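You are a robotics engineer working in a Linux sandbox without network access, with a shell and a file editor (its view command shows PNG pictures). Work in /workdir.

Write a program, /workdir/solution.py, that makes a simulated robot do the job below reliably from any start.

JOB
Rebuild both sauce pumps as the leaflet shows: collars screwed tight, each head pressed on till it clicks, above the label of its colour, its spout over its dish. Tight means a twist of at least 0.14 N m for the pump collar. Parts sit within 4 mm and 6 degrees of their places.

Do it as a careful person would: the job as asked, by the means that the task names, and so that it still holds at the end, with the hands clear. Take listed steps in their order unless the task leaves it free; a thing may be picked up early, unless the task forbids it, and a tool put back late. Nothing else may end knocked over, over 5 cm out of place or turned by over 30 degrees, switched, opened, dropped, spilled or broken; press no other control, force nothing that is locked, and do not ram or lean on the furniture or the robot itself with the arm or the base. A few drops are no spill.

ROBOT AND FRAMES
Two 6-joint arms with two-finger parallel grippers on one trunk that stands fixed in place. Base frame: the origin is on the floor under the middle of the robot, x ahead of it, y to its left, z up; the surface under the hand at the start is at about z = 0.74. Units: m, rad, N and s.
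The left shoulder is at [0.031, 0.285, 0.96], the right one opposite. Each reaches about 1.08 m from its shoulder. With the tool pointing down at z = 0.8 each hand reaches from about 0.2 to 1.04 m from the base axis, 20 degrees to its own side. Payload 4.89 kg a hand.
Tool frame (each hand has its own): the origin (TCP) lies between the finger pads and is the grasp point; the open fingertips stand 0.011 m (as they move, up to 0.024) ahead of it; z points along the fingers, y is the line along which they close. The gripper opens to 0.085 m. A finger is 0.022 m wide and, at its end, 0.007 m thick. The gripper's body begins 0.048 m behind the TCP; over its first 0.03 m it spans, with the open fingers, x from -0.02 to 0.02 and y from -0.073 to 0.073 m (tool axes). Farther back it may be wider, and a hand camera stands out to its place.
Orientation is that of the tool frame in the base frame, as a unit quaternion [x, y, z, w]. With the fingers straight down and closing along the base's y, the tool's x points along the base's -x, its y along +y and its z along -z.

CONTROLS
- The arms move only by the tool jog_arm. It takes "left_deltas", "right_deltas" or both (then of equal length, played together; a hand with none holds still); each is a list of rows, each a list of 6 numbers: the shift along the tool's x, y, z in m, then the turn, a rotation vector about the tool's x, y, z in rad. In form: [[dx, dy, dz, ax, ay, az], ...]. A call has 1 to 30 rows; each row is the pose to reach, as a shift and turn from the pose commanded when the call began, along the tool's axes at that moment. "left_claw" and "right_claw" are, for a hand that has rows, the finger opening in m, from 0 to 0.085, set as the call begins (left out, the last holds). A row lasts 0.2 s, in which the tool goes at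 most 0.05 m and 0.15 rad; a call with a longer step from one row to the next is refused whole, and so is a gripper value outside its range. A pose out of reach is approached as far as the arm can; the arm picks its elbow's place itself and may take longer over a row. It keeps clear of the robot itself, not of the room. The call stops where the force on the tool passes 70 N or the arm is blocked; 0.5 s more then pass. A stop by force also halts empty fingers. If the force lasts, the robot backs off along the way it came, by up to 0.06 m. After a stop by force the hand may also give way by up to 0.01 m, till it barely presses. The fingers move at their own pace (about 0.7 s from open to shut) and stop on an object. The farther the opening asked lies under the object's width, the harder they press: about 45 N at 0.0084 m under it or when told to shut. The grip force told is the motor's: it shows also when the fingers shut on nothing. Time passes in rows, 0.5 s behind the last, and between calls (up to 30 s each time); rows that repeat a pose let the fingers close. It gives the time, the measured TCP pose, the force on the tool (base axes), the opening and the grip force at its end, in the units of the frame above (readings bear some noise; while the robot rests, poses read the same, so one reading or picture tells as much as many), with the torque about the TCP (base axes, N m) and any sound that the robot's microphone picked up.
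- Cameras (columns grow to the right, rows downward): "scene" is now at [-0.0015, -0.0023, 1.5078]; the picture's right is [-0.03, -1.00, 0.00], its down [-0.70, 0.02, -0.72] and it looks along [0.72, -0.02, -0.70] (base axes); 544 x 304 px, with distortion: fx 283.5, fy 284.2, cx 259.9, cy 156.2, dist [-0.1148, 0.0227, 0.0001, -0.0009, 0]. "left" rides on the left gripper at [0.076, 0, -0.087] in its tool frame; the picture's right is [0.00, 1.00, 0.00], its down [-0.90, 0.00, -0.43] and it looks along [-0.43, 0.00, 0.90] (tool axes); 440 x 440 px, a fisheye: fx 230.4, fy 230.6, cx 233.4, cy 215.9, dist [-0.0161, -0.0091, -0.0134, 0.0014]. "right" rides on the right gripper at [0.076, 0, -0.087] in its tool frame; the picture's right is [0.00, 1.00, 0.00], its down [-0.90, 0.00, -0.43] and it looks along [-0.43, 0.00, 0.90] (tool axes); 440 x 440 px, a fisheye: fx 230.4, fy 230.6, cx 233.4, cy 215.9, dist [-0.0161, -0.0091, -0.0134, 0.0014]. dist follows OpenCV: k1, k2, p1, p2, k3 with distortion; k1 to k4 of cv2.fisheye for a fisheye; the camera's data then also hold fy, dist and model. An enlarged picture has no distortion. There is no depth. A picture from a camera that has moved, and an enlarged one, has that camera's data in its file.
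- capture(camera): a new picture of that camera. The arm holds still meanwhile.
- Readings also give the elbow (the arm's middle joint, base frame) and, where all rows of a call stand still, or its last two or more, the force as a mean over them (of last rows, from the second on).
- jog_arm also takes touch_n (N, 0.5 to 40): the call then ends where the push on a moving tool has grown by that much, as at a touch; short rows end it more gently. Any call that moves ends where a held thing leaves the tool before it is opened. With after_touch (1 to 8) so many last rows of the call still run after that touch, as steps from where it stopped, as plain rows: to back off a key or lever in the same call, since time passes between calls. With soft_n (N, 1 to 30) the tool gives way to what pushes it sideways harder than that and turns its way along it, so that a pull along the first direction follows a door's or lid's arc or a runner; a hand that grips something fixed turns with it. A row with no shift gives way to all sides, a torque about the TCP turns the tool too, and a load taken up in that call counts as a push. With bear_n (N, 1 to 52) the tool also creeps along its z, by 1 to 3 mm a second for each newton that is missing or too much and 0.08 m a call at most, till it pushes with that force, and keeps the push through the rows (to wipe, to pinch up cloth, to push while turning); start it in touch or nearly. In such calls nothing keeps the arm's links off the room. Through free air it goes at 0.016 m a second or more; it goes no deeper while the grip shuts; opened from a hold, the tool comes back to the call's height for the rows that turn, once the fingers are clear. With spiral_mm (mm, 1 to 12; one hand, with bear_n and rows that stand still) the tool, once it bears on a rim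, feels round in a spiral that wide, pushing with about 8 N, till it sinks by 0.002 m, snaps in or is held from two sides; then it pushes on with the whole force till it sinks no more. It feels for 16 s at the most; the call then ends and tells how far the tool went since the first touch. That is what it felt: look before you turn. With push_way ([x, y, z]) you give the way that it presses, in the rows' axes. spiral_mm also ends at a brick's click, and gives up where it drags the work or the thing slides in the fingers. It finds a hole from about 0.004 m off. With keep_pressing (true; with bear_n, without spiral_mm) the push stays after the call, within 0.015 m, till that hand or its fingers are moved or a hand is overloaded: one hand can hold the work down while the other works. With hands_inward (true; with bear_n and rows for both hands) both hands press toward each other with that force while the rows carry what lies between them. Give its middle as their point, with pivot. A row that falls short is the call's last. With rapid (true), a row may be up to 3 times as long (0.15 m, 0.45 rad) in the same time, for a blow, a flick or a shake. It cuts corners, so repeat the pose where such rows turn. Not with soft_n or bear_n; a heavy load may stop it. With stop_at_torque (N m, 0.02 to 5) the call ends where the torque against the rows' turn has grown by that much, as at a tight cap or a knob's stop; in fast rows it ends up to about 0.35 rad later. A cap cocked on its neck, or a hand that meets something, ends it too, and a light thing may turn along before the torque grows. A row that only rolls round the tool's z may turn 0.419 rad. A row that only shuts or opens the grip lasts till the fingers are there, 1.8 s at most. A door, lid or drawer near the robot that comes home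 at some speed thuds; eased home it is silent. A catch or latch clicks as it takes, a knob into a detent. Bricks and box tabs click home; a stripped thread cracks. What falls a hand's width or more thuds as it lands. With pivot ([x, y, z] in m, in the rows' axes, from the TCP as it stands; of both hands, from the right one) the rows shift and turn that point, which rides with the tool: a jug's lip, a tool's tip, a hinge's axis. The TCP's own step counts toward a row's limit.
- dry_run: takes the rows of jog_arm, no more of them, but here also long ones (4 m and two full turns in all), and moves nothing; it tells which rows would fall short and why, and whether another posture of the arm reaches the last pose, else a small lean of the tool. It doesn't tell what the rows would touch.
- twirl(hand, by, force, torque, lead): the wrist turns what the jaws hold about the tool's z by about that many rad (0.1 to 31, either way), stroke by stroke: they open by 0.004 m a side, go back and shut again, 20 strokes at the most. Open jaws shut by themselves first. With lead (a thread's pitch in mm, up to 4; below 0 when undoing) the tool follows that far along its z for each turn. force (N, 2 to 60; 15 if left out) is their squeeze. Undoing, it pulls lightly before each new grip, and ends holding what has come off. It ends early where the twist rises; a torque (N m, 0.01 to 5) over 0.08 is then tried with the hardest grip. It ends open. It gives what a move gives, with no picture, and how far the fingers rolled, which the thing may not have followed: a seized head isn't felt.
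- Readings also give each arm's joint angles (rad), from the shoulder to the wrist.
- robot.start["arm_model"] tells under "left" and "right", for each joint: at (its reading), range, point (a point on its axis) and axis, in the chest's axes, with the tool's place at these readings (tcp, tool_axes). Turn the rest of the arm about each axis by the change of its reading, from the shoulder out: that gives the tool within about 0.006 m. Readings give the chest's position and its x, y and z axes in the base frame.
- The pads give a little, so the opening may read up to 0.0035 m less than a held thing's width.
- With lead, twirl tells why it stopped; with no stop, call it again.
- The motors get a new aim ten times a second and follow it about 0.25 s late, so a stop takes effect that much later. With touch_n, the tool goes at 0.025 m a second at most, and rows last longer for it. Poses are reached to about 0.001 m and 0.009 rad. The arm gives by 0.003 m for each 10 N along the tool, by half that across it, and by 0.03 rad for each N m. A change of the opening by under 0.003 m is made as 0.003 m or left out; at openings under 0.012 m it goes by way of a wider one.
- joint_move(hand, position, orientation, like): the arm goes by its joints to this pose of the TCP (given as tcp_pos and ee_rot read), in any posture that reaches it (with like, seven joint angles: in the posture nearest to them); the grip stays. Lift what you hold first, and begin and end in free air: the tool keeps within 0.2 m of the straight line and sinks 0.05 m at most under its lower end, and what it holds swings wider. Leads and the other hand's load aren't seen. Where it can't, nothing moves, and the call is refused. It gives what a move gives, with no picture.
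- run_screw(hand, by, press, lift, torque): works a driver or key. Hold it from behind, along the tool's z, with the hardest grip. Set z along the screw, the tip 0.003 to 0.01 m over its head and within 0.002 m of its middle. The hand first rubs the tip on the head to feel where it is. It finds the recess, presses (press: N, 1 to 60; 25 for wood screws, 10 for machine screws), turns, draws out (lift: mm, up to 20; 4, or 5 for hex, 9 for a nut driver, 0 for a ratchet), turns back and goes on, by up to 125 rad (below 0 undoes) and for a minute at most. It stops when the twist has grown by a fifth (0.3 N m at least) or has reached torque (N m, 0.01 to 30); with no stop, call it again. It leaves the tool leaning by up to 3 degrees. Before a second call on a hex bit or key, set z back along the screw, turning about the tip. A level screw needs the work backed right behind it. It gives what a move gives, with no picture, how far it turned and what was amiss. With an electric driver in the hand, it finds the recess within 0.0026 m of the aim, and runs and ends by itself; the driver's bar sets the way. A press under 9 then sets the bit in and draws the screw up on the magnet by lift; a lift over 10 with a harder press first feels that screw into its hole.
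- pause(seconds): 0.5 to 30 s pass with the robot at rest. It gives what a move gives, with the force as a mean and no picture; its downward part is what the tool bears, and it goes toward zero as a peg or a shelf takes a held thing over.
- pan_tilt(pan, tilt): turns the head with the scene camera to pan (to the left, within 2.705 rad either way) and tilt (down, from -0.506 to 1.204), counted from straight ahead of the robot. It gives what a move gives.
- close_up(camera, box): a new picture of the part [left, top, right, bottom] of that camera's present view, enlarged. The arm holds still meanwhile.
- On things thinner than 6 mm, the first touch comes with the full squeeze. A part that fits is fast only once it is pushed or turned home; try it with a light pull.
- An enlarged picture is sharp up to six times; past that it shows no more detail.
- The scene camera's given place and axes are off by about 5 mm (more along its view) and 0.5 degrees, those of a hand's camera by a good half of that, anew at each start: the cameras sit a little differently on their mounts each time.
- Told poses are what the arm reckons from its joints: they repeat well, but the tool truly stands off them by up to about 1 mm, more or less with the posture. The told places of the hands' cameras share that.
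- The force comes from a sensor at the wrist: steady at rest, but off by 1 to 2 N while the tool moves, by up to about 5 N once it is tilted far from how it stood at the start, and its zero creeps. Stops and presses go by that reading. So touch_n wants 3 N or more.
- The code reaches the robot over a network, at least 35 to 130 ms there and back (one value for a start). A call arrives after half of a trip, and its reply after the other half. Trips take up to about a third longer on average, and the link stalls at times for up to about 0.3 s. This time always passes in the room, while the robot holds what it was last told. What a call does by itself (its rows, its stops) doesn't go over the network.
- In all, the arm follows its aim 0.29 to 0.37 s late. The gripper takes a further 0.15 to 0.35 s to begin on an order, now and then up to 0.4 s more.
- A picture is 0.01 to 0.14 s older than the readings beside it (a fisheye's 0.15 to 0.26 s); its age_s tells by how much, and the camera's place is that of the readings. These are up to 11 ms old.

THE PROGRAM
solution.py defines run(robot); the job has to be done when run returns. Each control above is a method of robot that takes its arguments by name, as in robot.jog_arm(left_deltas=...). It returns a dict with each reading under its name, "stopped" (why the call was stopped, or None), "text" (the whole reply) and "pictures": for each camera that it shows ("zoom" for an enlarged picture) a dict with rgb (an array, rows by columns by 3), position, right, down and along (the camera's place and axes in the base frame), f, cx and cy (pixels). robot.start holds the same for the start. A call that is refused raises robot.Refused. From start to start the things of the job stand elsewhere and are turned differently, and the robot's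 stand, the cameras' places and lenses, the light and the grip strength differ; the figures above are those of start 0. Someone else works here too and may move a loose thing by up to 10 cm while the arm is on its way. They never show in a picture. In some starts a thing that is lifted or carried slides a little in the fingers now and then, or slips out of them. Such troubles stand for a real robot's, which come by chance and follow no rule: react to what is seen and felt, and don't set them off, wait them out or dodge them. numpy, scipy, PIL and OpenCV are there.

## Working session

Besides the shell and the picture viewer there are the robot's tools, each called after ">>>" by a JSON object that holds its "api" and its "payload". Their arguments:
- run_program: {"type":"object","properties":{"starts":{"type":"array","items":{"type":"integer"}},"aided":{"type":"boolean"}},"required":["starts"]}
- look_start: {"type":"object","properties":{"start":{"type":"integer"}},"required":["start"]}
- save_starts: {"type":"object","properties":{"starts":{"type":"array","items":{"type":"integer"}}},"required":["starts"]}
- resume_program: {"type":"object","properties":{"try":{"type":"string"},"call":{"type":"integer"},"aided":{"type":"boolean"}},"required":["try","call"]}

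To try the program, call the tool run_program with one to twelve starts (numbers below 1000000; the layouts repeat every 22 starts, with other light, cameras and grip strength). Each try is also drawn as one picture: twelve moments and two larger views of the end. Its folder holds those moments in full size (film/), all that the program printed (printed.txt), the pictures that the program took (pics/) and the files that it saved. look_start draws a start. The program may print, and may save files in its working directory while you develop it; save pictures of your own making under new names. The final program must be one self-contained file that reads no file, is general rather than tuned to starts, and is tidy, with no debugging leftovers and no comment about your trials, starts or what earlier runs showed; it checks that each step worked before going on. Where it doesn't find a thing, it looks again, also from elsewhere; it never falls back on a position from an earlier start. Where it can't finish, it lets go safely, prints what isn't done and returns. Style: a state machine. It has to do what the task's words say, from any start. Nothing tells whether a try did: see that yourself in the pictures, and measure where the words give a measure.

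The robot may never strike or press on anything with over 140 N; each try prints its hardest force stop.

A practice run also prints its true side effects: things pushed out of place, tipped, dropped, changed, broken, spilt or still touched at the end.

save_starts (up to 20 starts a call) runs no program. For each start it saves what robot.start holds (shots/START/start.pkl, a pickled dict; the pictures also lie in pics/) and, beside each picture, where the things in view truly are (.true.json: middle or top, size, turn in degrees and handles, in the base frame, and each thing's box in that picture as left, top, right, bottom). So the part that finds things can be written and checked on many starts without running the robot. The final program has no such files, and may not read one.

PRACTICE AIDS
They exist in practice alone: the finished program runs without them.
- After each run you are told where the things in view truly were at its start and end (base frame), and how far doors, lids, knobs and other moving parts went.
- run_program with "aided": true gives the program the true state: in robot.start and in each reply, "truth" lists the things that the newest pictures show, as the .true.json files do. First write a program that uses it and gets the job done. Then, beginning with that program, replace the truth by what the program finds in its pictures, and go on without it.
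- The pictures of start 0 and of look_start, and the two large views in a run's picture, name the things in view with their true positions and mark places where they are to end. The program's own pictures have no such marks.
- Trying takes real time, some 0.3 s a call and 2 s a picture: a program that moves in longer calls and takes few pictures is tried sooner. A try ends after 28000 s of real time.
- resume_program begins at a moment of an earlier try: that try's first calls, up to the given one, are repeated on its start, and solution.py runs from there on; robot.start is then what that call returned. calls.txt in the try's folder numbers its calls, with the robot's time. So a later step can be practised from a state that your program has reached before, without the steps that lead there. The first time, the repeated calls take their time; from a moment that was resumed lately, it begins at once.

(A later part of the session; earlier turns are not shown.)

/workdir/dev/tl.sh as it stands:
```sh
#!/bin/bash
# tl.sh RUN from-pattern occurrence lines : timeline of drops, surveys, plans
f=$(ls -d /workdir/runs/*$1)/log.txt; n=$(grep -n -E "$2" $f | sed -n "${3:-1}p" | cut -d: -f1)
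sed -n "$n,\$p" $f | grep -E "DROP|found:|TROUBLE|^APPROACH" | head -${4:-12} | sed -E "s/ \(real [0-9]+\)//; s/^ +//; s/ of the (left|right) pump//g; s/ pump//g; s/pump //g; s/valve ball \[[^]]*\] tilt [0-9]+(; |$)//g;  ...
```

>>> {"api": "run_program", "payload": {"starts": [40,41,44,45,46,47,48,49], "aided": true}}

```text
start 40: the program ran to its end; ended at 2175 s after 951 calls; force stops 0; side effects: none; picture: runs/020_start40/film.png
truly, at the start (base frame, m): twin pump stand middle [0.891, 0.036, 0.792], turned -173.0 degrees; pump lid middle [0.816, 0.265, 0.753], turned -10.0 degrees; pump barrel middle [0.801, 0.51, 0.801], turned 4.0 degrees; valve ball middle [0.634, 0.402, 0.748], turned -141.0 degrees; pump spring middle [0.752, 0.406, 0.773], turned -2.0 degrees; pump piston middle [0.96, 0.466, 0.784], turned -40.0 degrees; drip dish middle [0.679, 0.098, 0.748], turned -71.0 degrees; pump lid middle [0.89, -0.163, 0.753], turned -91.0 degrees; pump barrel middle [0.685, -0.12, 0.801], turned 48.0 degrees; valve ball middle [0.838, -0.435, 0.748], turned -106.0 degrees; pump spring middle [0.648, -0.337, 0.765], turned 29.0 degrees; pump piston middle [1.065, -0.354, 0.785], turned -152.0 degrees; drip dish middle [0.611, -0.007, 0.748], turned 15.0 degrees; pump collar middle [0.647, 0.235, 0.748], turned 120.0 degrees; cream pump head middle [0.728, 0.521, 0.763], turned -179.0 degrees; pump collar middle [0.699, -0.203, 0.748], turned 71.0 degrees
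truly, at the end (base frame, m): twin pump stand middle [0.773, 0.059, 0.792], turned -171.0 degrees; pump lid middle [0.834, 0.032, 0.851], turned 7.0 degrees; pump barrel middle [0.723, 0.015, 0.822], turned -172.0 degrees; valve ball middle [0.833, 0.031, 0.775], turned -166.0 degrees; pump piston middle [0.833, 0.031, 0.879], turned -29.0 degrees; drip dish middle [0.708, 0.116, 0.76], turned 12.0 degrees; pump lid middle [0.723, 0.015, 0.851], turned -172.0 degrees; pump barrel middle [0.834, 0.031, 0.822], turned -172.0 degrees; valve ball middle [0.723, 0.014, 0.775], turned -72.0 degrees; pump spring middle [0.723, 0.015, 0.81], turned 93.0 degrees; pump piston middle [0.723, 0.015, 0.879], turned -137.0 degrees; drip dish middle [0.819, 0.135, 0.76], turned -81.0 degrees; pump collar middle [0.834, 0.031, 0.879], turned -84.0 degrees; cream pump head middle [0.827, 0.072, 0.933], turned -172.0 degrees; pump collar middle [0.723, 0.015, 0.879], turned -112.0 degrees; red pump head middle [0.717, 0.056, 0.932], turned -171.0 degrees
Both pumps are rebuilt.
stand is not where it was.; drop barrel.; SLIP barrel; drop barrel. x4; part does not stay put in fingers.; SLIP barrel x2
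sim 2175 s, real 2092 s, 951 calls, 375 pics

start 41: the program ran to its end; ended at 1757 s after 808 calls; force stops 0; side effects: none; picture: runs/020_start41/film.png
truly, at the start (base frame, m): twin pump stand middle [0.886, -0.023, 0.792], turned -155.0 degrees; pump lid middle [0.915, 0.212, 0.753], turned -95.0 degrees; pump barrel middle [0.821, 0.481, 0.801], turned -1.0 degrees; valve ball middle [0.663, 0.346, 0.748], turned 9.0 degrees; pump spring middle [0.69, 0.184, 0.765], turned -95.0 degrees; pump piston middle [0.617, 0.252, 0.784], turned 51.0 degrees; drip dish middle [0.674, -0.043, 0.748], turned -28.0 degrees; pump lid middle [0.816, -0.239, 0.753], turned -93.0 degrees; pump barrel middle [0.658, -0.463, 0.801], turned -30.0 degrees; valve ball middle [0.976, -0.375, 0.748], turned -162.0 degrees; pump spring middle [0.879, -0.434, 0.765], turned -72.0 degrees; pump piston middle [0.966, -0.459, 0.785], turned -145.0 degrees; drip dish middle [0.661, -0.374, 0.748], turned 105.0 degrees; pump collar middle [0.757, 0.183, 0.748], turned -44.0 degrees; cream pump head middle [0.963, 0.323, 0.763], turned 77.0 degrees; pump collar middle [0.67, 0.097, 0.748], turned -103.0 degrees
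truly, at the end (base frame, m): twin pump stand middle [0.773, -0.026, 0.792], turned -154.0 degrees; pump lid middle [0.84, -0.034, 0.851], turned 25.0 degrees; pump barrel middle [0.84, -0.033, 0.822], turned -155.0 degrees; valve ball middle [0.739, -0.084, 0.775], turned -3.0 degrees; pump spring middle [0.84, -0.034, 0.81], turned -180.0 degrees; pump piston middle [0.74, -0.084, 0.879], turned 16.0 degrees; drip dish middle [0.794, 0.057, 0.76], turned -123.0 degrees; pump lid middle [0.739, -0.083, 0.851], turned -155.0 degrees; pump barrel middle [0.74, -0.083, 0.822], turned -157.0 degrees; valve ball middle [0.841, -0.034, 0.775], turned -97.0 degrees; pump spring middle [0.74, -0.083, 0.81], turned -14.0 degrees; pump piston middle [0.841, -0.033, 0.879], turned -138.0 degrees; drip dish middle [0.695, 0.01, 0.76], turned -170.0 degrees; pump collar middle [0.84, -0.033, 0.879], turned -153.0 degrees; cream pump head middle [0.821, 0.004, 0.932], turned -153.0 degrees; pump collar middle [0.74, -0.083, 0.879], turned 129.0 degrees
Both pumps are rebuilt.
dish is not where it was.; drop barrel. x2; drop cream head. x2; left hand has no free way. x2
sim 1757 s, real 1790 s, 808 calls, 326 pics

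start 44: the program ran to its end; ended at 2424 s after 1076 calls; force stops 0; side effects: none; picture: runs/020_start44/film.png
truly, at the start (base frame, m): twin pump stand middle [0.827, -0.039, 0.792], turned 85.0 degrees; pump lid middle [0.972, 0.196, 0.753], turned 162.0 degrees; pump barrel middle [0.826, 0.341, 0.809], turned 117.0 degrees; pump spring middle [0.617, 0.144, 0.765], turned -178.0 degrees; pump piston middle [0.886, 0.43, 0.784], turned 105.0 degrees; drip dish middle [0.695, 0.213, 0.748], turned -59.0 degrees; pump lid middle [0.942, -0.292, 0.753], turned 76.0 degrees; pump barrel middle [0.725, -0.225, 0.801], turned 87.0 degrees; pump spring middle [0.783, -0.544, 0.765], turned -2.0 degrees; pump piston middle [0.967, -0.455, 0.785], turned -1.0 degrees; drip dish middle [0.645, -0.418, 0.748], turned 5.0 degrees; pump collar middle [0.667, -0.047, 0.748], turned -62.0 degrees; cream pump head middle [0.715, 0.412, 0.763], turned -94.0 degrees; pump collar middle [0.807, -0.252, 0.748], turned 35.0 degrees; red pump head middle [0.631, -0.332, 0.761], turned 7.0 degrees
truly, at the end (base frame, m): twin pump stand middle [0.718, -0.028, 0.792], turned 87.0 degrees; pump lid middle [0.684, 0.03, 0.851], turned 86.0 degrees; pump barrel middle [0.684, 0.03, 0.822], turned -5.0 degrees; pump spring middle [0.685, 0.03, 0.81], turned 164.0 degrees; pump piston middle [0.685, 0.029, 0.879], turned -169.0 degrees; drip dish middle [0.787, 0.026, 0.76], turned -108.0 degrees; pump lid middle [0.679, -0.082, 0.851], turned 86.0 degrees; pump barrel middle [0.679, -0.081, 0.822], turned 86.0 degrees; pump spring middle [0.678, -0.081, 0.81], turned 46.0 degrees; pump piston middle [0.678, -0.081, 0.879], turned 141.0 degrees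; drip dish middle [0.783, -0.088, 0.76], turned 40.0 degrees; pump collar middle [0.684, 0.03, 0.879], turned -113.0 degrees; cream pump head middle [0.72, -0.083, 0.933], turned 87.0 degrees; pump collar middle [0.679, -0.081, 0.879], turned -134.0 degrees; red pump head middle [0.727, 0.027, 0.933], turned 87.0 degrees
Both pumps are rebuilt.
drop barrel.; drop piston.; SLIP piston; drop piston. x2; there is no way to fit piston of rig x2; ROOM:APPROACH; drop red head.; right hand has no free way.
sim 2424 s, real 2260 s, 1076 calls, 435 pics

start 45: the program ran to its end; ended at 1795 s after 869 calls; force stops 0; side effects: none; picture: runs/020_start45/film.png
truly, at the start (base frame, m): twin pump stand middle [0.802, -0.141, 0.792], turned -85.0 degrees; pump lid middle [0.864, 0.089, 0.753], turned 79.0 degrees; pump barrel middle [0.997, 0.254, 0.801], turned 33.0 degrees; pump spring middle [0.741, 0.199, 0.773], turned -4.0 degrees; pump piston middle [0.635, 0.171, 0.784], turned -14.0 degrees; drip dish middle [0.632, -0.178, 0.748], turned -28.0 degrees; pump lid middle [0.897, -0.375, 0.753], turned 24.0 degrees; pump barrel middle [1.027, -0.426, 0.801], turned -20.0 degrees; pump spring middle [0.843, -0.58, 0.765], turned 130.0 degrees; pump piston middle [0.706, -0.582, 0.785], turned 141.0 degrees; drip dish middle [0.629, 0.018, 0.748], turned -167.0 degrees; pump collar middle [0.88, 0.344, 0.748], turned 131.0 degrees; cream pump head middle [0.725, 0.347, 0.763], turned -154.0 degrees; pump collar middle [0.712, -0.342, 0.748], turned -177.0 degrees; red pump head middle [0.627, -0.37, 0.763], turned 172.0 degrees
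truly, at the end (base frame, m): twin pump stand middle [0.802, -0.141, 0.792], turned -85.0 degrees; pump lid middle [0.843, -0.194, 0.851], turned -86.0 degrees; pump barrel middle [0.844, -0.193, 0.822], turned -177.0 degrees; pump spring middle [0.843, -0.193, 0.81], turned 87.0 degrees; pump piston middle [0.844, -0.193, 0.879], turned 36.0 degrees; drip dish middle [0.74, -0.202, 0.76], turned -27.0 degrees; pump lid middle [0.834, -0.083, 0.851], turned 94.0 degrees; pump barrel middle [0.835, -0.083, 0.822], turned 3.0 degrees; pump spring middle [0.835, -0.083, 0.81], turned 165.0 degrees; pump piston middle [0.835, -0.083, 0.879], turned 27.0 degrees; drip dish middle [0.732, -0.091, 0.76], turned 43.0 degrees; pump collar middle [0.835, -0.083, 0.879], turned -76.0 degrees; cream pump head middle [0.793, -0.087, 0.934], turned -85.0 degrees; pump collar middle [0.844, -0.193, 0.879], turned 51.0 degrees; red pump head middle [0.802, -0.198, 0.932], turned -84.0 degrees
Both pumps are rebuilt.
drop barrel. x2; barrel is not in fingers.; there is no way to fit barrel of rig x2; barrel is not in fingers.; drop piston. x3
sim 1795 s, real 1750 s, 869 calls, 352 pics

start 46: the program ran to its end; ended at 2186 s after 1017 calls; force stops 0; side effects: none; picture: runs/020_start46/film.png
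truly, at the start (base frame, m): twin pump stand middle [0.878, 0.039, 0.792], turned 85.0 degrees; pump lid middle [0.849, 0.256, 0.753], turned -89.0 degrees; pump barrel middle [1.018, 0.355, 0.801], turned -37.0 degrees; valve ball middle [0.679, 0.186, 0.748], turned -158.0 degrees; pump spring middle [0.674, 0.312, 0.751], turned 149.0 degrees; pump piston middle [1.01, 0.198, 0.784], turned 115.0 degrees; drip dish middle [0.697, 0.132, 0.748], turned -4.0 degrees; pump lid middle [0.936, -0.188, 0.753], turned 31.0 degrees; pump barrel middle [0.898, -0.423, 0.801], turned -17.0 degrees; valve ball middle [0.74, -0.157, 0.748], turned 72.0 degrees; pump spring middle [0.631, -0.177, 0.765], turned 73.0 degrees; pump piston middle [0.972, -0.328, 0.785], turned 91.0 degrees; drip dish middle [0.811, -0.151, 0.748], turned 178.0 degrees; pump collar middle [0.672, 0.259, 0.748], turned -151.0 degrees; cream pump head middle [0.738, 0.511, 0.763], turned 120.0 degrees; pump collar middle [0.651, -0.041, 0.748], turned -131.0 degrees
truly, at the end (base frame, m): twin pump stand middle [0.803, 0.028, 0.792], turned 83.0 degrees; pump lid middle [0.76, -0.023, 0.851], turned 82.0 degrees; pump barrel middle [0.774, 0.087, 0.822], turned -9.0 degrees; valve ball middle [0.774, 0.087, 0.775], turned -170.0 degrees; pump spring middle [0.772, 0.087, 0.81], turned -11.0 degrees; pump piston middle [0.773, 0.087, 0.879], turned 88.0 degrees; drip dish middle [0.864, -0.035, 0.76], turned -9.0 degrees; pump lid middle [0.774, 0.088, 0.851], turned 82.0 degrees; pump barrel middle [0.76, -0.023, 0.822], turned -98.0 degrees; valve ball middle [0.76, -0.024, 0.775], turned 110.0 degrees; pump spring middle [0.761, -0.023, 0.81], turned 74.0 degrees; pump piston middle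 [0.761, -0.023, 0.879], turned 112.0 degrees; drip dish middle [0.864, 0.061, 0.765], turned 118.0 degrees; pump collar middle [0.76, -0.023, 0.879], turned -41.0 degrees; cream pump head middle [0.802, -0.029, 0.934], turned 82.0 degrees; pump collar middle [0.774, 0.087, 0.879], turned 40.0 degrees
Both pumps are rebuilt.
stand is not where it was.; drop barrel. x5
sim 2186 s, real 2147 s, 1017 calls, 417 pics

start 47: the program ran to its end; ended at 2435 s after 1195 calls; force stops 0; side effects: twin head hot on the floor; picture: runs/020_start47/film.png
truly, at the start (base frame, m): twin pump stand middle [0.839, -0.074, 0.792], turned -82.0 degrees; pump lid middle [0.799, 0.182, 0.753], turned 0.0 degrees; pump barrel middle [0.918, 0.138, 0.801], turned 103.0 degrees; valve ball middle [0.618, 0.368, 0.748], turned -23.0 degrees; pump spring middle [0.658, 0.164, 0.765], turned -43.0 degrees; pump piston middle [0.699, 0.108, 0.784], turned -71.0 degrees; drip dish middle [0.616, -0.228, 0.748], turned 4.0 degrees; pump lid middle [0.863, -0.283, 0.753], turned 99.0 degrees; pump barrel middle [0.943, -0.536, 0.801], turned -156.0 degrees; pump spring middle [0.631, -0.162, 0.765], turned -114.0 degrees; pump piston middle [0.697, -0.288, 0.785], turned -89.0 degrees; drip dish middle [0.665, -0.355, 0.748], turned -15.0 degrees; pump collar middle [0.938, 0.209, 0.748], turned -123.0 degrees; cream pump head middle [0.674, 0.285, 0.765], turned 99.0 degrees; pump collar middle [0.65, -0.069, 0.748], turned -117.0 degrees; red pump head middle [0.715, -0.476, 0.763], turned -129.0 degrees
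truly, at the end (base frame, m): twin pump stand middle [0.81, -0.091, 0.792], turned -81.0 degrees; pump lid middle [0.838, -0.03, 0.851], turned 97.0 degrees; pump barrel middle [0.854, -0.14, 0.822], turned 96.0 degrees; valve ball middle [0.838, -0.03, 0.775], turned -57.0 degrees; pump spring middle [0.839, -0.03, 0.81], turned -1.0 degrees; pump piston middle [0.838, -0.03, 0.879], turned 104.0 degrees; drip dish middle [0.737, -0.045, 0.76], turned -107.0 degrees; pump lid middle [0.854, -0.141, 0.851], turned 97.0 degrees; pump barrel middle [0.838, -0.03, 0.822], turned -173.0 degrees; pump spring middle [0.853, -0.14, 0.81], turned -179.0 degrees; pump piston middle [0.853, -0.14, 0.879], turned -97.0 degrees; drip dish middle [0.752, -0.156, 0.76], turned -12.0 degrees; pump collar middle [0.838, -0.03, 0.879], turned 93.0 degrees; cream pump head middle [0.797, -0.035, 0.934], turned -82.0 degrees; pump collar middle [0.854, -0.14, 0.879], turned 85.0 degrees; red pump head middle [0.425, 0.37, 0.023], turned -2.0 degrees
Not done: red head of the right pump
drop barrel.; drop piston.; drop red head. x2; red head is not where it was. x6; there is no way to fit red head of r; red head is not where it was.; there is no way to fit red head of r; red head is not where it was. x2; there is no way to fit red head of r; red head is not where it was. x2
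sim 2435 s, real 2096 s, 1195 calls, 531 pics

start 48: the program ran to its end; ended at 1898 s after 902 calls; force stops 0; side effects: none; picture: runs/020_start48/film.png
truly, at the start (base frame, m): twin pump stand middle [0.844, 0.057, 0.792], turned -80.0 degrees; pump lid middle [0.841, 0.271, 0.753], turned -82.0 degrees; pump barrel middle [0.957, 0.333, 0.801], turned 136.0 degrees; valve ball middle [0.598, 0.316, 0.748], turned -103.0 degrees; pump spring middle [0.781, 0.532, 0.765], turned -51.0 degrees; pump piston middle [0.748, 0.411, 0.792], turned -105.0 degrees; drip dish middle [0.647, 0.07, 0.748], turned 92.0 degrees; pump lid middle [0.818, -0.153, 0.753], turned -88.0 degrees; pump barrel middle [0.697, -0.426, 0.801], turned -29.0 degrees; valve ball middle [0.89, -0.243, 0.756], turned -163.0 degrees; pump spring middle [1.052, -0.294, 0.765], turned -110.0 degrees; pump piston middle [0.888, -0.418, 0.785], turned 70.0 degrees; drip dish middle [0.628, -0.021, 0.748], turned -12.0 degrees; pump collar middle [0.67, 0.22, 0.748], turned 45.0 degrees; cream pump head middle [0.677, 0.332, 0.763], turned 21.0 degrees; pump collar middle [0.64, 0.143, 0.748], turned 74.0 degrees
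truly, at the end (base frame, m): twin pump stand middle [0.79, 0.079, 0.792], turned -81.0 degrees; pump lid middle [0.817, 0.141, 0.851], turned 98.0 degrees; pump barrel middle [0.818, 0.141, 0.822], turned 7.0 degrees; valve ball middle [0.818, 0.141, 0.775], turned -111.0 degrees; pump spring middle [0.819, 0.142, 0.81], turned -91.0 degrees; pump piston middle [0.819, 0.141, 0.879], turned -87.0 degrees; drip dish middle [0.741, 0.012, 0.764], turned -88.0 degrees; pump lid middle [0.835, 0.03, 0.851], turned -82.0 degrees; pump barrel middle [0.836, 0.029, 0.822], turned 9.0 degrees; valve ball middle [0.836, 0.029, 0.775], turned -167.0 degrees; pump piston middle [0.836, 0.029, 0.879], turned -106.0 degrees; drip dish middle [0.639, 0.141, 0.748], turned -168.0 degrees; pump collar middle [0.818, 0.141, 0.879], turned -178.0 degrees; cream pump head middle [0.777, 0.135, 0.933], turned -81.0 degrees; pump collar middle [0.836, 0.029, 0.879], turned -35.0 degrees; red pump head middle [0.795, 0.023, 0.934], turned -81.0 degrees
Both pumps are rebuilt.
drop barrel. x3; SLIP piston; drop piston. x2; SLIP piston x2; piston is not where it was.; SLIP cream head
sim 1898 s, real 1804 s, 902 calls, 358 pics

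start 49: the program ran to its end; ended at 2615 s after 1328 calls; force stops 0; side effects: twin piston hot on the floor; picture: runs/020_start49/film.png
truly, at the start (base frame, m): twin pump stand middle [0.828, 0.036, 0.792], turned -97.0 degrees; pump lid middle [0.86, 0.28, 0.753], turned -89.0 degrees; pump barrel middle [0.948, 0.421, 0.801], turned 97.0 degrees; pump spring middle [0.689, 0.295, 0.765], turned 103.0 degrees; pump piston middle [0.82, 0.533, 0.749], turned -3.0 degrees; drip dish middle [0.637, 0.124, 0.748], turned 142.0 degrees; pump lid middle [1.02, -0.244, 0.753], turned -74.0 degrees; pump barrel middle [0.77, -0.13, 0.801], turned 10.0 degrees; pump spring middle [0.842, -0.247, 0.773], turned -58.0 degrees; pump piston middle [0.624, -0.229, 0.785], turned -27.0 degrees; drip dish middle [0.761, -0.219, 0.748], turned 34.0 degrees; pump collar middle [0.743, 0.233, 0.748], turned -162.0 degrees; cream pump head middle [0.631, 0.392, 0.763], turned -21.0 degrees; pump collar middle [0.647, -0.008, 0.748], turned 41.0 degrees; red pump head middle [0.719, -0.251, 0.771], turned -100.0 degrees
truly, at the end (base frame, m): twin pump stand middle [0.811, 0.093, 0.792], turned -96.0 degrees; pump lid middle [0.854, 0.146, 0.851], turned 84.0 degrees; pump barrel middle [0.854, 0.147, 0.822], turned 84.0 degrees; pump spring middle [0.854, 0.147, 0.81], turned 17.0 degrees; pump piston middle [0.82, 0.533, 0.749], turned -3.0 degrees; drip dish middle [0.752, 0.157, 0.76], turned -75.0 degrees; pump lid middle [0.842, 0.033, 0.851], turned -96.0 degrees; pump barrel middle [0.842, 0.034, 0.822], turned 173.0 degrees; pump spring middle [0.839, -0.205, 0.751], turned 0.0 degrees; pump piston middle [0.607, -0.007, 0.009],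 turned -34.0 degrees; drip dish middle [0.739, 0.045, 0.76], turned -154.0 degrees; pump collar middle [0.637, -0.185, 0.748], turned 168.0 degrees; cream pump head middle [0.631, 0.392, 0.763], turned -21.0 degrees; pump collar middle [0.647, -0.008, 0.748], turned 41.0 degrees; red pump head middle [0.695, -0.137, 0.763], turned 0.0 degrees
Not done: spring of the right pump, piston of the left pump, piston of the right pump, collar of the left pump
right hand has no free way.; drop red head.; drop barrel. x4; spring is not where it was. x2; there is no way to fit spring of rig; ROOM:SURVEY; there is no way to fit spring of rig; ROOM:APPROACH x2; piston is not where it was.; there is no way to fit spring of rig; spring is not where it was. x3; there is no way to fit spring of rig x3; spring is not where it was.; ROOM:SURVEY; there is no way to fit spring of rig x2
sim 2615 s, real 2740 s, 1328 calls, 613 pics
```

```bash
cd /workdir; W=250 dev/tl.sh 020_start49 "APPROACH" 1 62 | grep -v "^A .*\(dish\|lid\|ball\)" | sed -E "s/red head \[[-0-9 ]*\] [0-9.]+ FALSE;? ?//; s/ cost.*//"
```

```text
A 19s stand left pitch 0 at [828 36 740] -> None [808 36 740]
found: piston [819 531 750] 0.51 lying | true: piston [820 533 749] tilt 94
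A 72s stand left pitch 0 at [814 38 740] -> None [804 38 740]
found: piston [820 531 750] 0.55 lying | true: piston [820 533 749] tilt 94
A 125s stand left pitch 0 at [809 39 740] -> None [799 39 740]
found: piston [821 532 749] 0.45 lying | true: piston [820 533 749] tilt 94
A 224s red head right pitch 0 at [761 -256 748] -> None [650 205 740]
!! ('the right hand has no free way')
DROP red head [747 -197 124] stand-rel [243 -29 125]
!! ('drop red head')
found: red head [690 -222 763] 0.44 lying; barrel [844 -188 757] 0.47 lying; piston [819 532 749] 0.51 lying; piston [843 -247 793] 0.14 FALSE; spring [723 -234 773] 0.20 FALSE | true: piston [820 533 749] tilt 94; barrel [843 -188 757] tilt 88; spri
A 432s barrel left pitch -10 at [949 418 739] -> barrel [846 93 761]
A 467s barrel right pitch -90 at [788 -164 755] -> None [749 -154 756]
DROP barrel [746 -231 96] stand-rel [277 -26 96]
!! ('drop barrel')
found: red head [690 -221 763] 0.50 lying; barrel [779 -165 757] 0.52 lying; piston [819 531 750] 0.52 lying; piston [843 -248 792] 0.22 FALSE; spring [744 -232 765] 0.18 FALSE | true: piston [820 533 749] tilt 94; barrel [779 -166 757] tilt 88; spri
A 557s barrel right pitch -60 at [798 -223 756] -> None [695 -125 740]
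DROP barrel [717 -164 41] stand-rel [214 -62 40]
!! ('drop barrel')
found: red head [690 -222 763] 0.51 lying; barrel [802 -170 758] 0.57 lying; piston [819 532 749] 0.54 lying; piston [843 -247 792] 0.20 FALSE; spring [916 -384 765] 0.23 FALSE | true: piston [820 533 749] tilt 94; barrel [802 -171 757] tilt 88; spri
A 670s barrel right pitch -90 at [743 -155 756] -> None [728 -176 755]
DROP barrel [712 -216 93] stand-rel [266 -62 92]
!! ('drop barrel')
found: red head [696 -229 764] 0.44 lying; barrel [718 -172 758] 0.63 lying; piston [820 531 750] 0.54 lying; piston [692 334 758] 0.20 FALSE; spring [1029 700 765] 0.26 FALSE | true: spring [689 295 765] tilt 0 MISSED; piston [820 533 749] tilt 94; 
A 787s barrel right pitch -74 at [663 -200 756] -> None [749 -154 755]
DROP barrel [748 -169 93] stand-rel [215 -31 92]
!! ('drop barrel')
found: red head [696 -230 763] 0.48 lying; barrel [682 -129 758] 0.56 lying; piston [819 531 749] 0.54 lying; piston [807 -244 758] 0.20 FALSE; spring [722 -236 773] 0.23 FALSE | true: piston [820 533 749] tilt 94; barrel [682 -129 757] tilt 88; spri
A 901s barrel left pitch -30 at [698 -188 756] -> None [695 -125 740]
A 960s barrel right pitch -10 at [694 -124 740] -> barrel [832 -19 762]
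A 1061s spring left pitch 0 at [689 296 740] -> spring [845 92 786]
A 1089s spring right pitch -10 at [722 -235 748] -> spring [832 -19 786]
!! ('the spring is not where it was')
found: red head [696 -229 763] 0.50 lying; piston [821 531 750] 0.50 lying; piston [809 -245 757] 0.26 FALSE; spring [727 -235 773] 0.11 FALSE | true: piston [820 533 749] tilt 94; spring [842 -247 773] tilt 0 MISSED; piston [607 -7 9] tilt 95 MISSED
A 1156s spring right pitch -10 at [727 -235 748] -> spring [832 -19 786]
!! ('the spring is not where it was')
found: red head [696 -229 763] 0.51 lying; piston [821 531 750] 0.53 lying; piston [814 -246 757] 0.22 FALSE | true: piston [820 533 749] tilt 94; piston [607 -7 9] tilt 95 MISSED; red head [696 -229 763] tilt 180
A 1235s red head right pitch -126 at [735 -213 787] -> None [706 -147 768]
found: red head [680 -109 757] 0.57 lying; piston [819 531 750] 0.53 lying; piston [843 -247 792] 0.22 FALSE | true: piston [820 533 749] tilt 94; piston [607 -7 9] tilt 95 MISSED; red head [682 -108 754] tilt 75
!! ('there is no way to fit the spring')
found: red head [680 -109 757] 0.55 lying; piston [819 532 749] 0.56 lying; piston [809 -245 757] 0.18 FALSE | true: piston [820 533 749] tilt 94; piston [607 -7 9] tilt 95 MISSED; red head [682 -108 754] tilt 75; 
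found: red head [680 -109 757] 0.56 lying; piston [820 531 749] 0.48 lying; piston [834 -251 757] 0.20 FALSE; spring [840 -205 751] 0.43 lying | true: piston [820 533 749] tilt 94; spring [839 -205 751] tilt 90; piston [607 -7 9] tilt 95 MISSED; red 
!! ('there is no way to fit the spring')
found: red head [680 -109 757] 0.56 lying; piston [820 531 748] 0.52 lying; piston [840 -218 784] 0.18 FALSE; spring [839 -213 753] 0.33 lying | true: piston [820 533 749] tilt 94; spring [839 -205 751] tilt 90; piston [607 -7 9] tilt 95 MISSED; red 
A 1565s collar left pitch 0 at [742 232 740] -> None [635 -185 740]
A 1604s stand left pitch 0 at [803 40 740] -> None [813 100 740]
found: red head [680 -109 757] 0.54 lying; piston [819 532 749] 0.50 lying; piston [842 -247 758] 0.22 FALSE; spring [842 -208 746] 0.36 lying | true: piston [820 533 749] tilt 94; spring [839 -205 751] tilt 90; piston [607 -7 9] tilt 95 MISSED; red 
A 1673s piston right pitch -90 at [833 -203 761] -> None [719 -418 753]
!! ('the piston is not where it was')
found: red head [680 -110 757] 0.57 lying; piston [821 531 750] 0.54 lying; piston [808 -234 757] 0.18 FALSE; spring [840 -204 750] 0.37 lying | true: piston [820 533 749] tilt 94; spring [839 -205 751] tilt 90; piston [607 -7 9] tilt 95 MISSED; red 
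!! ('there is no way to fit the spring')
found: red head [680 -109 757] 0.56 lying; piston [821 531 749] 0.53 lying; piston [808 -235 758] 0.19 FALSE; spring [860 347 769] 0.33 FALSE | true: piston [820 533 749] tilt 94; spring [839 -205 751] tilt 90 MISSED; piston [607 -7 9] tilt 95 MISSED
A 1831s spring left pitch -90 at [884 347 769] -> None [708 259 751]
!! ('the spring is not where it was')
found: red head [681 -107 757] 0.52 lying; piston [819 532 749] 0.52 lying; piston [805 -233 758] 0.21 FALSE; spring [844 156 884] 0.32 FALSE | true: piston [820 533 749] tilt 94; spring [839 -205 751] tilt 90 MISSED; piston [607 -7 9] tilt 95 MISSED
A 1913s spring left pitch -10 at [844 156 859] -> spring [840 33 786]
```

```bash
cd /workdir && W=250 dev/tl.sh 020_start47 "DROP red" 1 9 | sed -E "s/ cost.*//"; echo; grep -h -B12 "no free way" runs/020_start4[14]/log.txt | grep -E "^APPROACH|^[A-Z]+ |TROUBLE" | sed -E "s/ \(real [0-9]+\)//; s/ of the (left|right) pump//" | cut -c1-130 | head -30
```

```text
DROP red head [835 -184 207] stand-rel [95 9 207]
!! ('drop red head')
found: red head [787 -215 757] 0.50 lying | true: red head [786 -216 759] tilt 75
A 1211s cream head left pitch -10 at [634 278 739] -> cream head [838 -30 918]
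A 1263s red head right pitch 90 at [808 -257 751] -> None [735 111 751]
DROP red head [735 111 73] stand-rel [-211 -45 73]
!! ('drop red head')
found: red head [1027 -701 763] 0.32 FALSE | true: red head [425 370 23] tilt 180 MISSED
A 1367s red head right pitch -20 at [986 -710 740] -> red head [855 -141 917]

  !! TROUBLE Trouble('drop cream head')
RECOVER 1316s cream head left pitch 126 at [979 44 786] -> None [714 152 758] cost 4.90
SURVEY 1319s 
CHOOSE 1369s 
APPROACH 1369s cream head left pitch 126 at [711 89 786] -> None [714 152 768] cost 4.74
  !! TROUBLE Trouble('the left hand has no free way')
RECOVER 1369s cream head left pitch 126 at [711 89 786] -> None [714 152 768] cost 4.74
SURVEY 1401s 
CHOOSE 1454s 
APPROACH 1454s cream head left pitch -126 at [710 88 785] -> None [706 152 768] cost 4.77
  !! TROUBLE Trouble('the left hand has no free way')
GRIP 2149s 
CARRY 2156s 
AIM 2156s 
  !! TROUBLE Trouble('the right hand has no free way')
```

```bash
cd /workdir && ls && wc -l src/*.py && cat build.sh
```

```text
bak
build.sh
dev
lay.py
pics
runs
shots
solution.py
src
start0
   107 src/a_geom.py
   129 src/b_solids.py
    81 src/c_shapes.py
   108 src/c_zgripper.py
   143 src/d_vision.py
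    70 src/e_kinds.py
   231 src/f_search.py
   541 src/g_plan.py
   114 src/h_rig.py
   565 src/i_job.py
  2089 total
#!/bin/bash
# build.sh [dev]  -> solution.py
cd /workdir
python3 - "$@" <<'P'
import glob,sys
parts=[open(f).read().strip('\n') for f in sorted(glob.glob('src/*.py'))]
s='\n\n\n'.join(parts)+'\n'
if 'dev' in sys.argv: s+=open('dev/tail.py').read().replace('@OPT@','dict(%s)'%','.join(sys.argv[2:]))
open('solution.py','w').write(s); compile(s,'solution.py','exec'); print(len(s.split('\n')),'lines')
P
```

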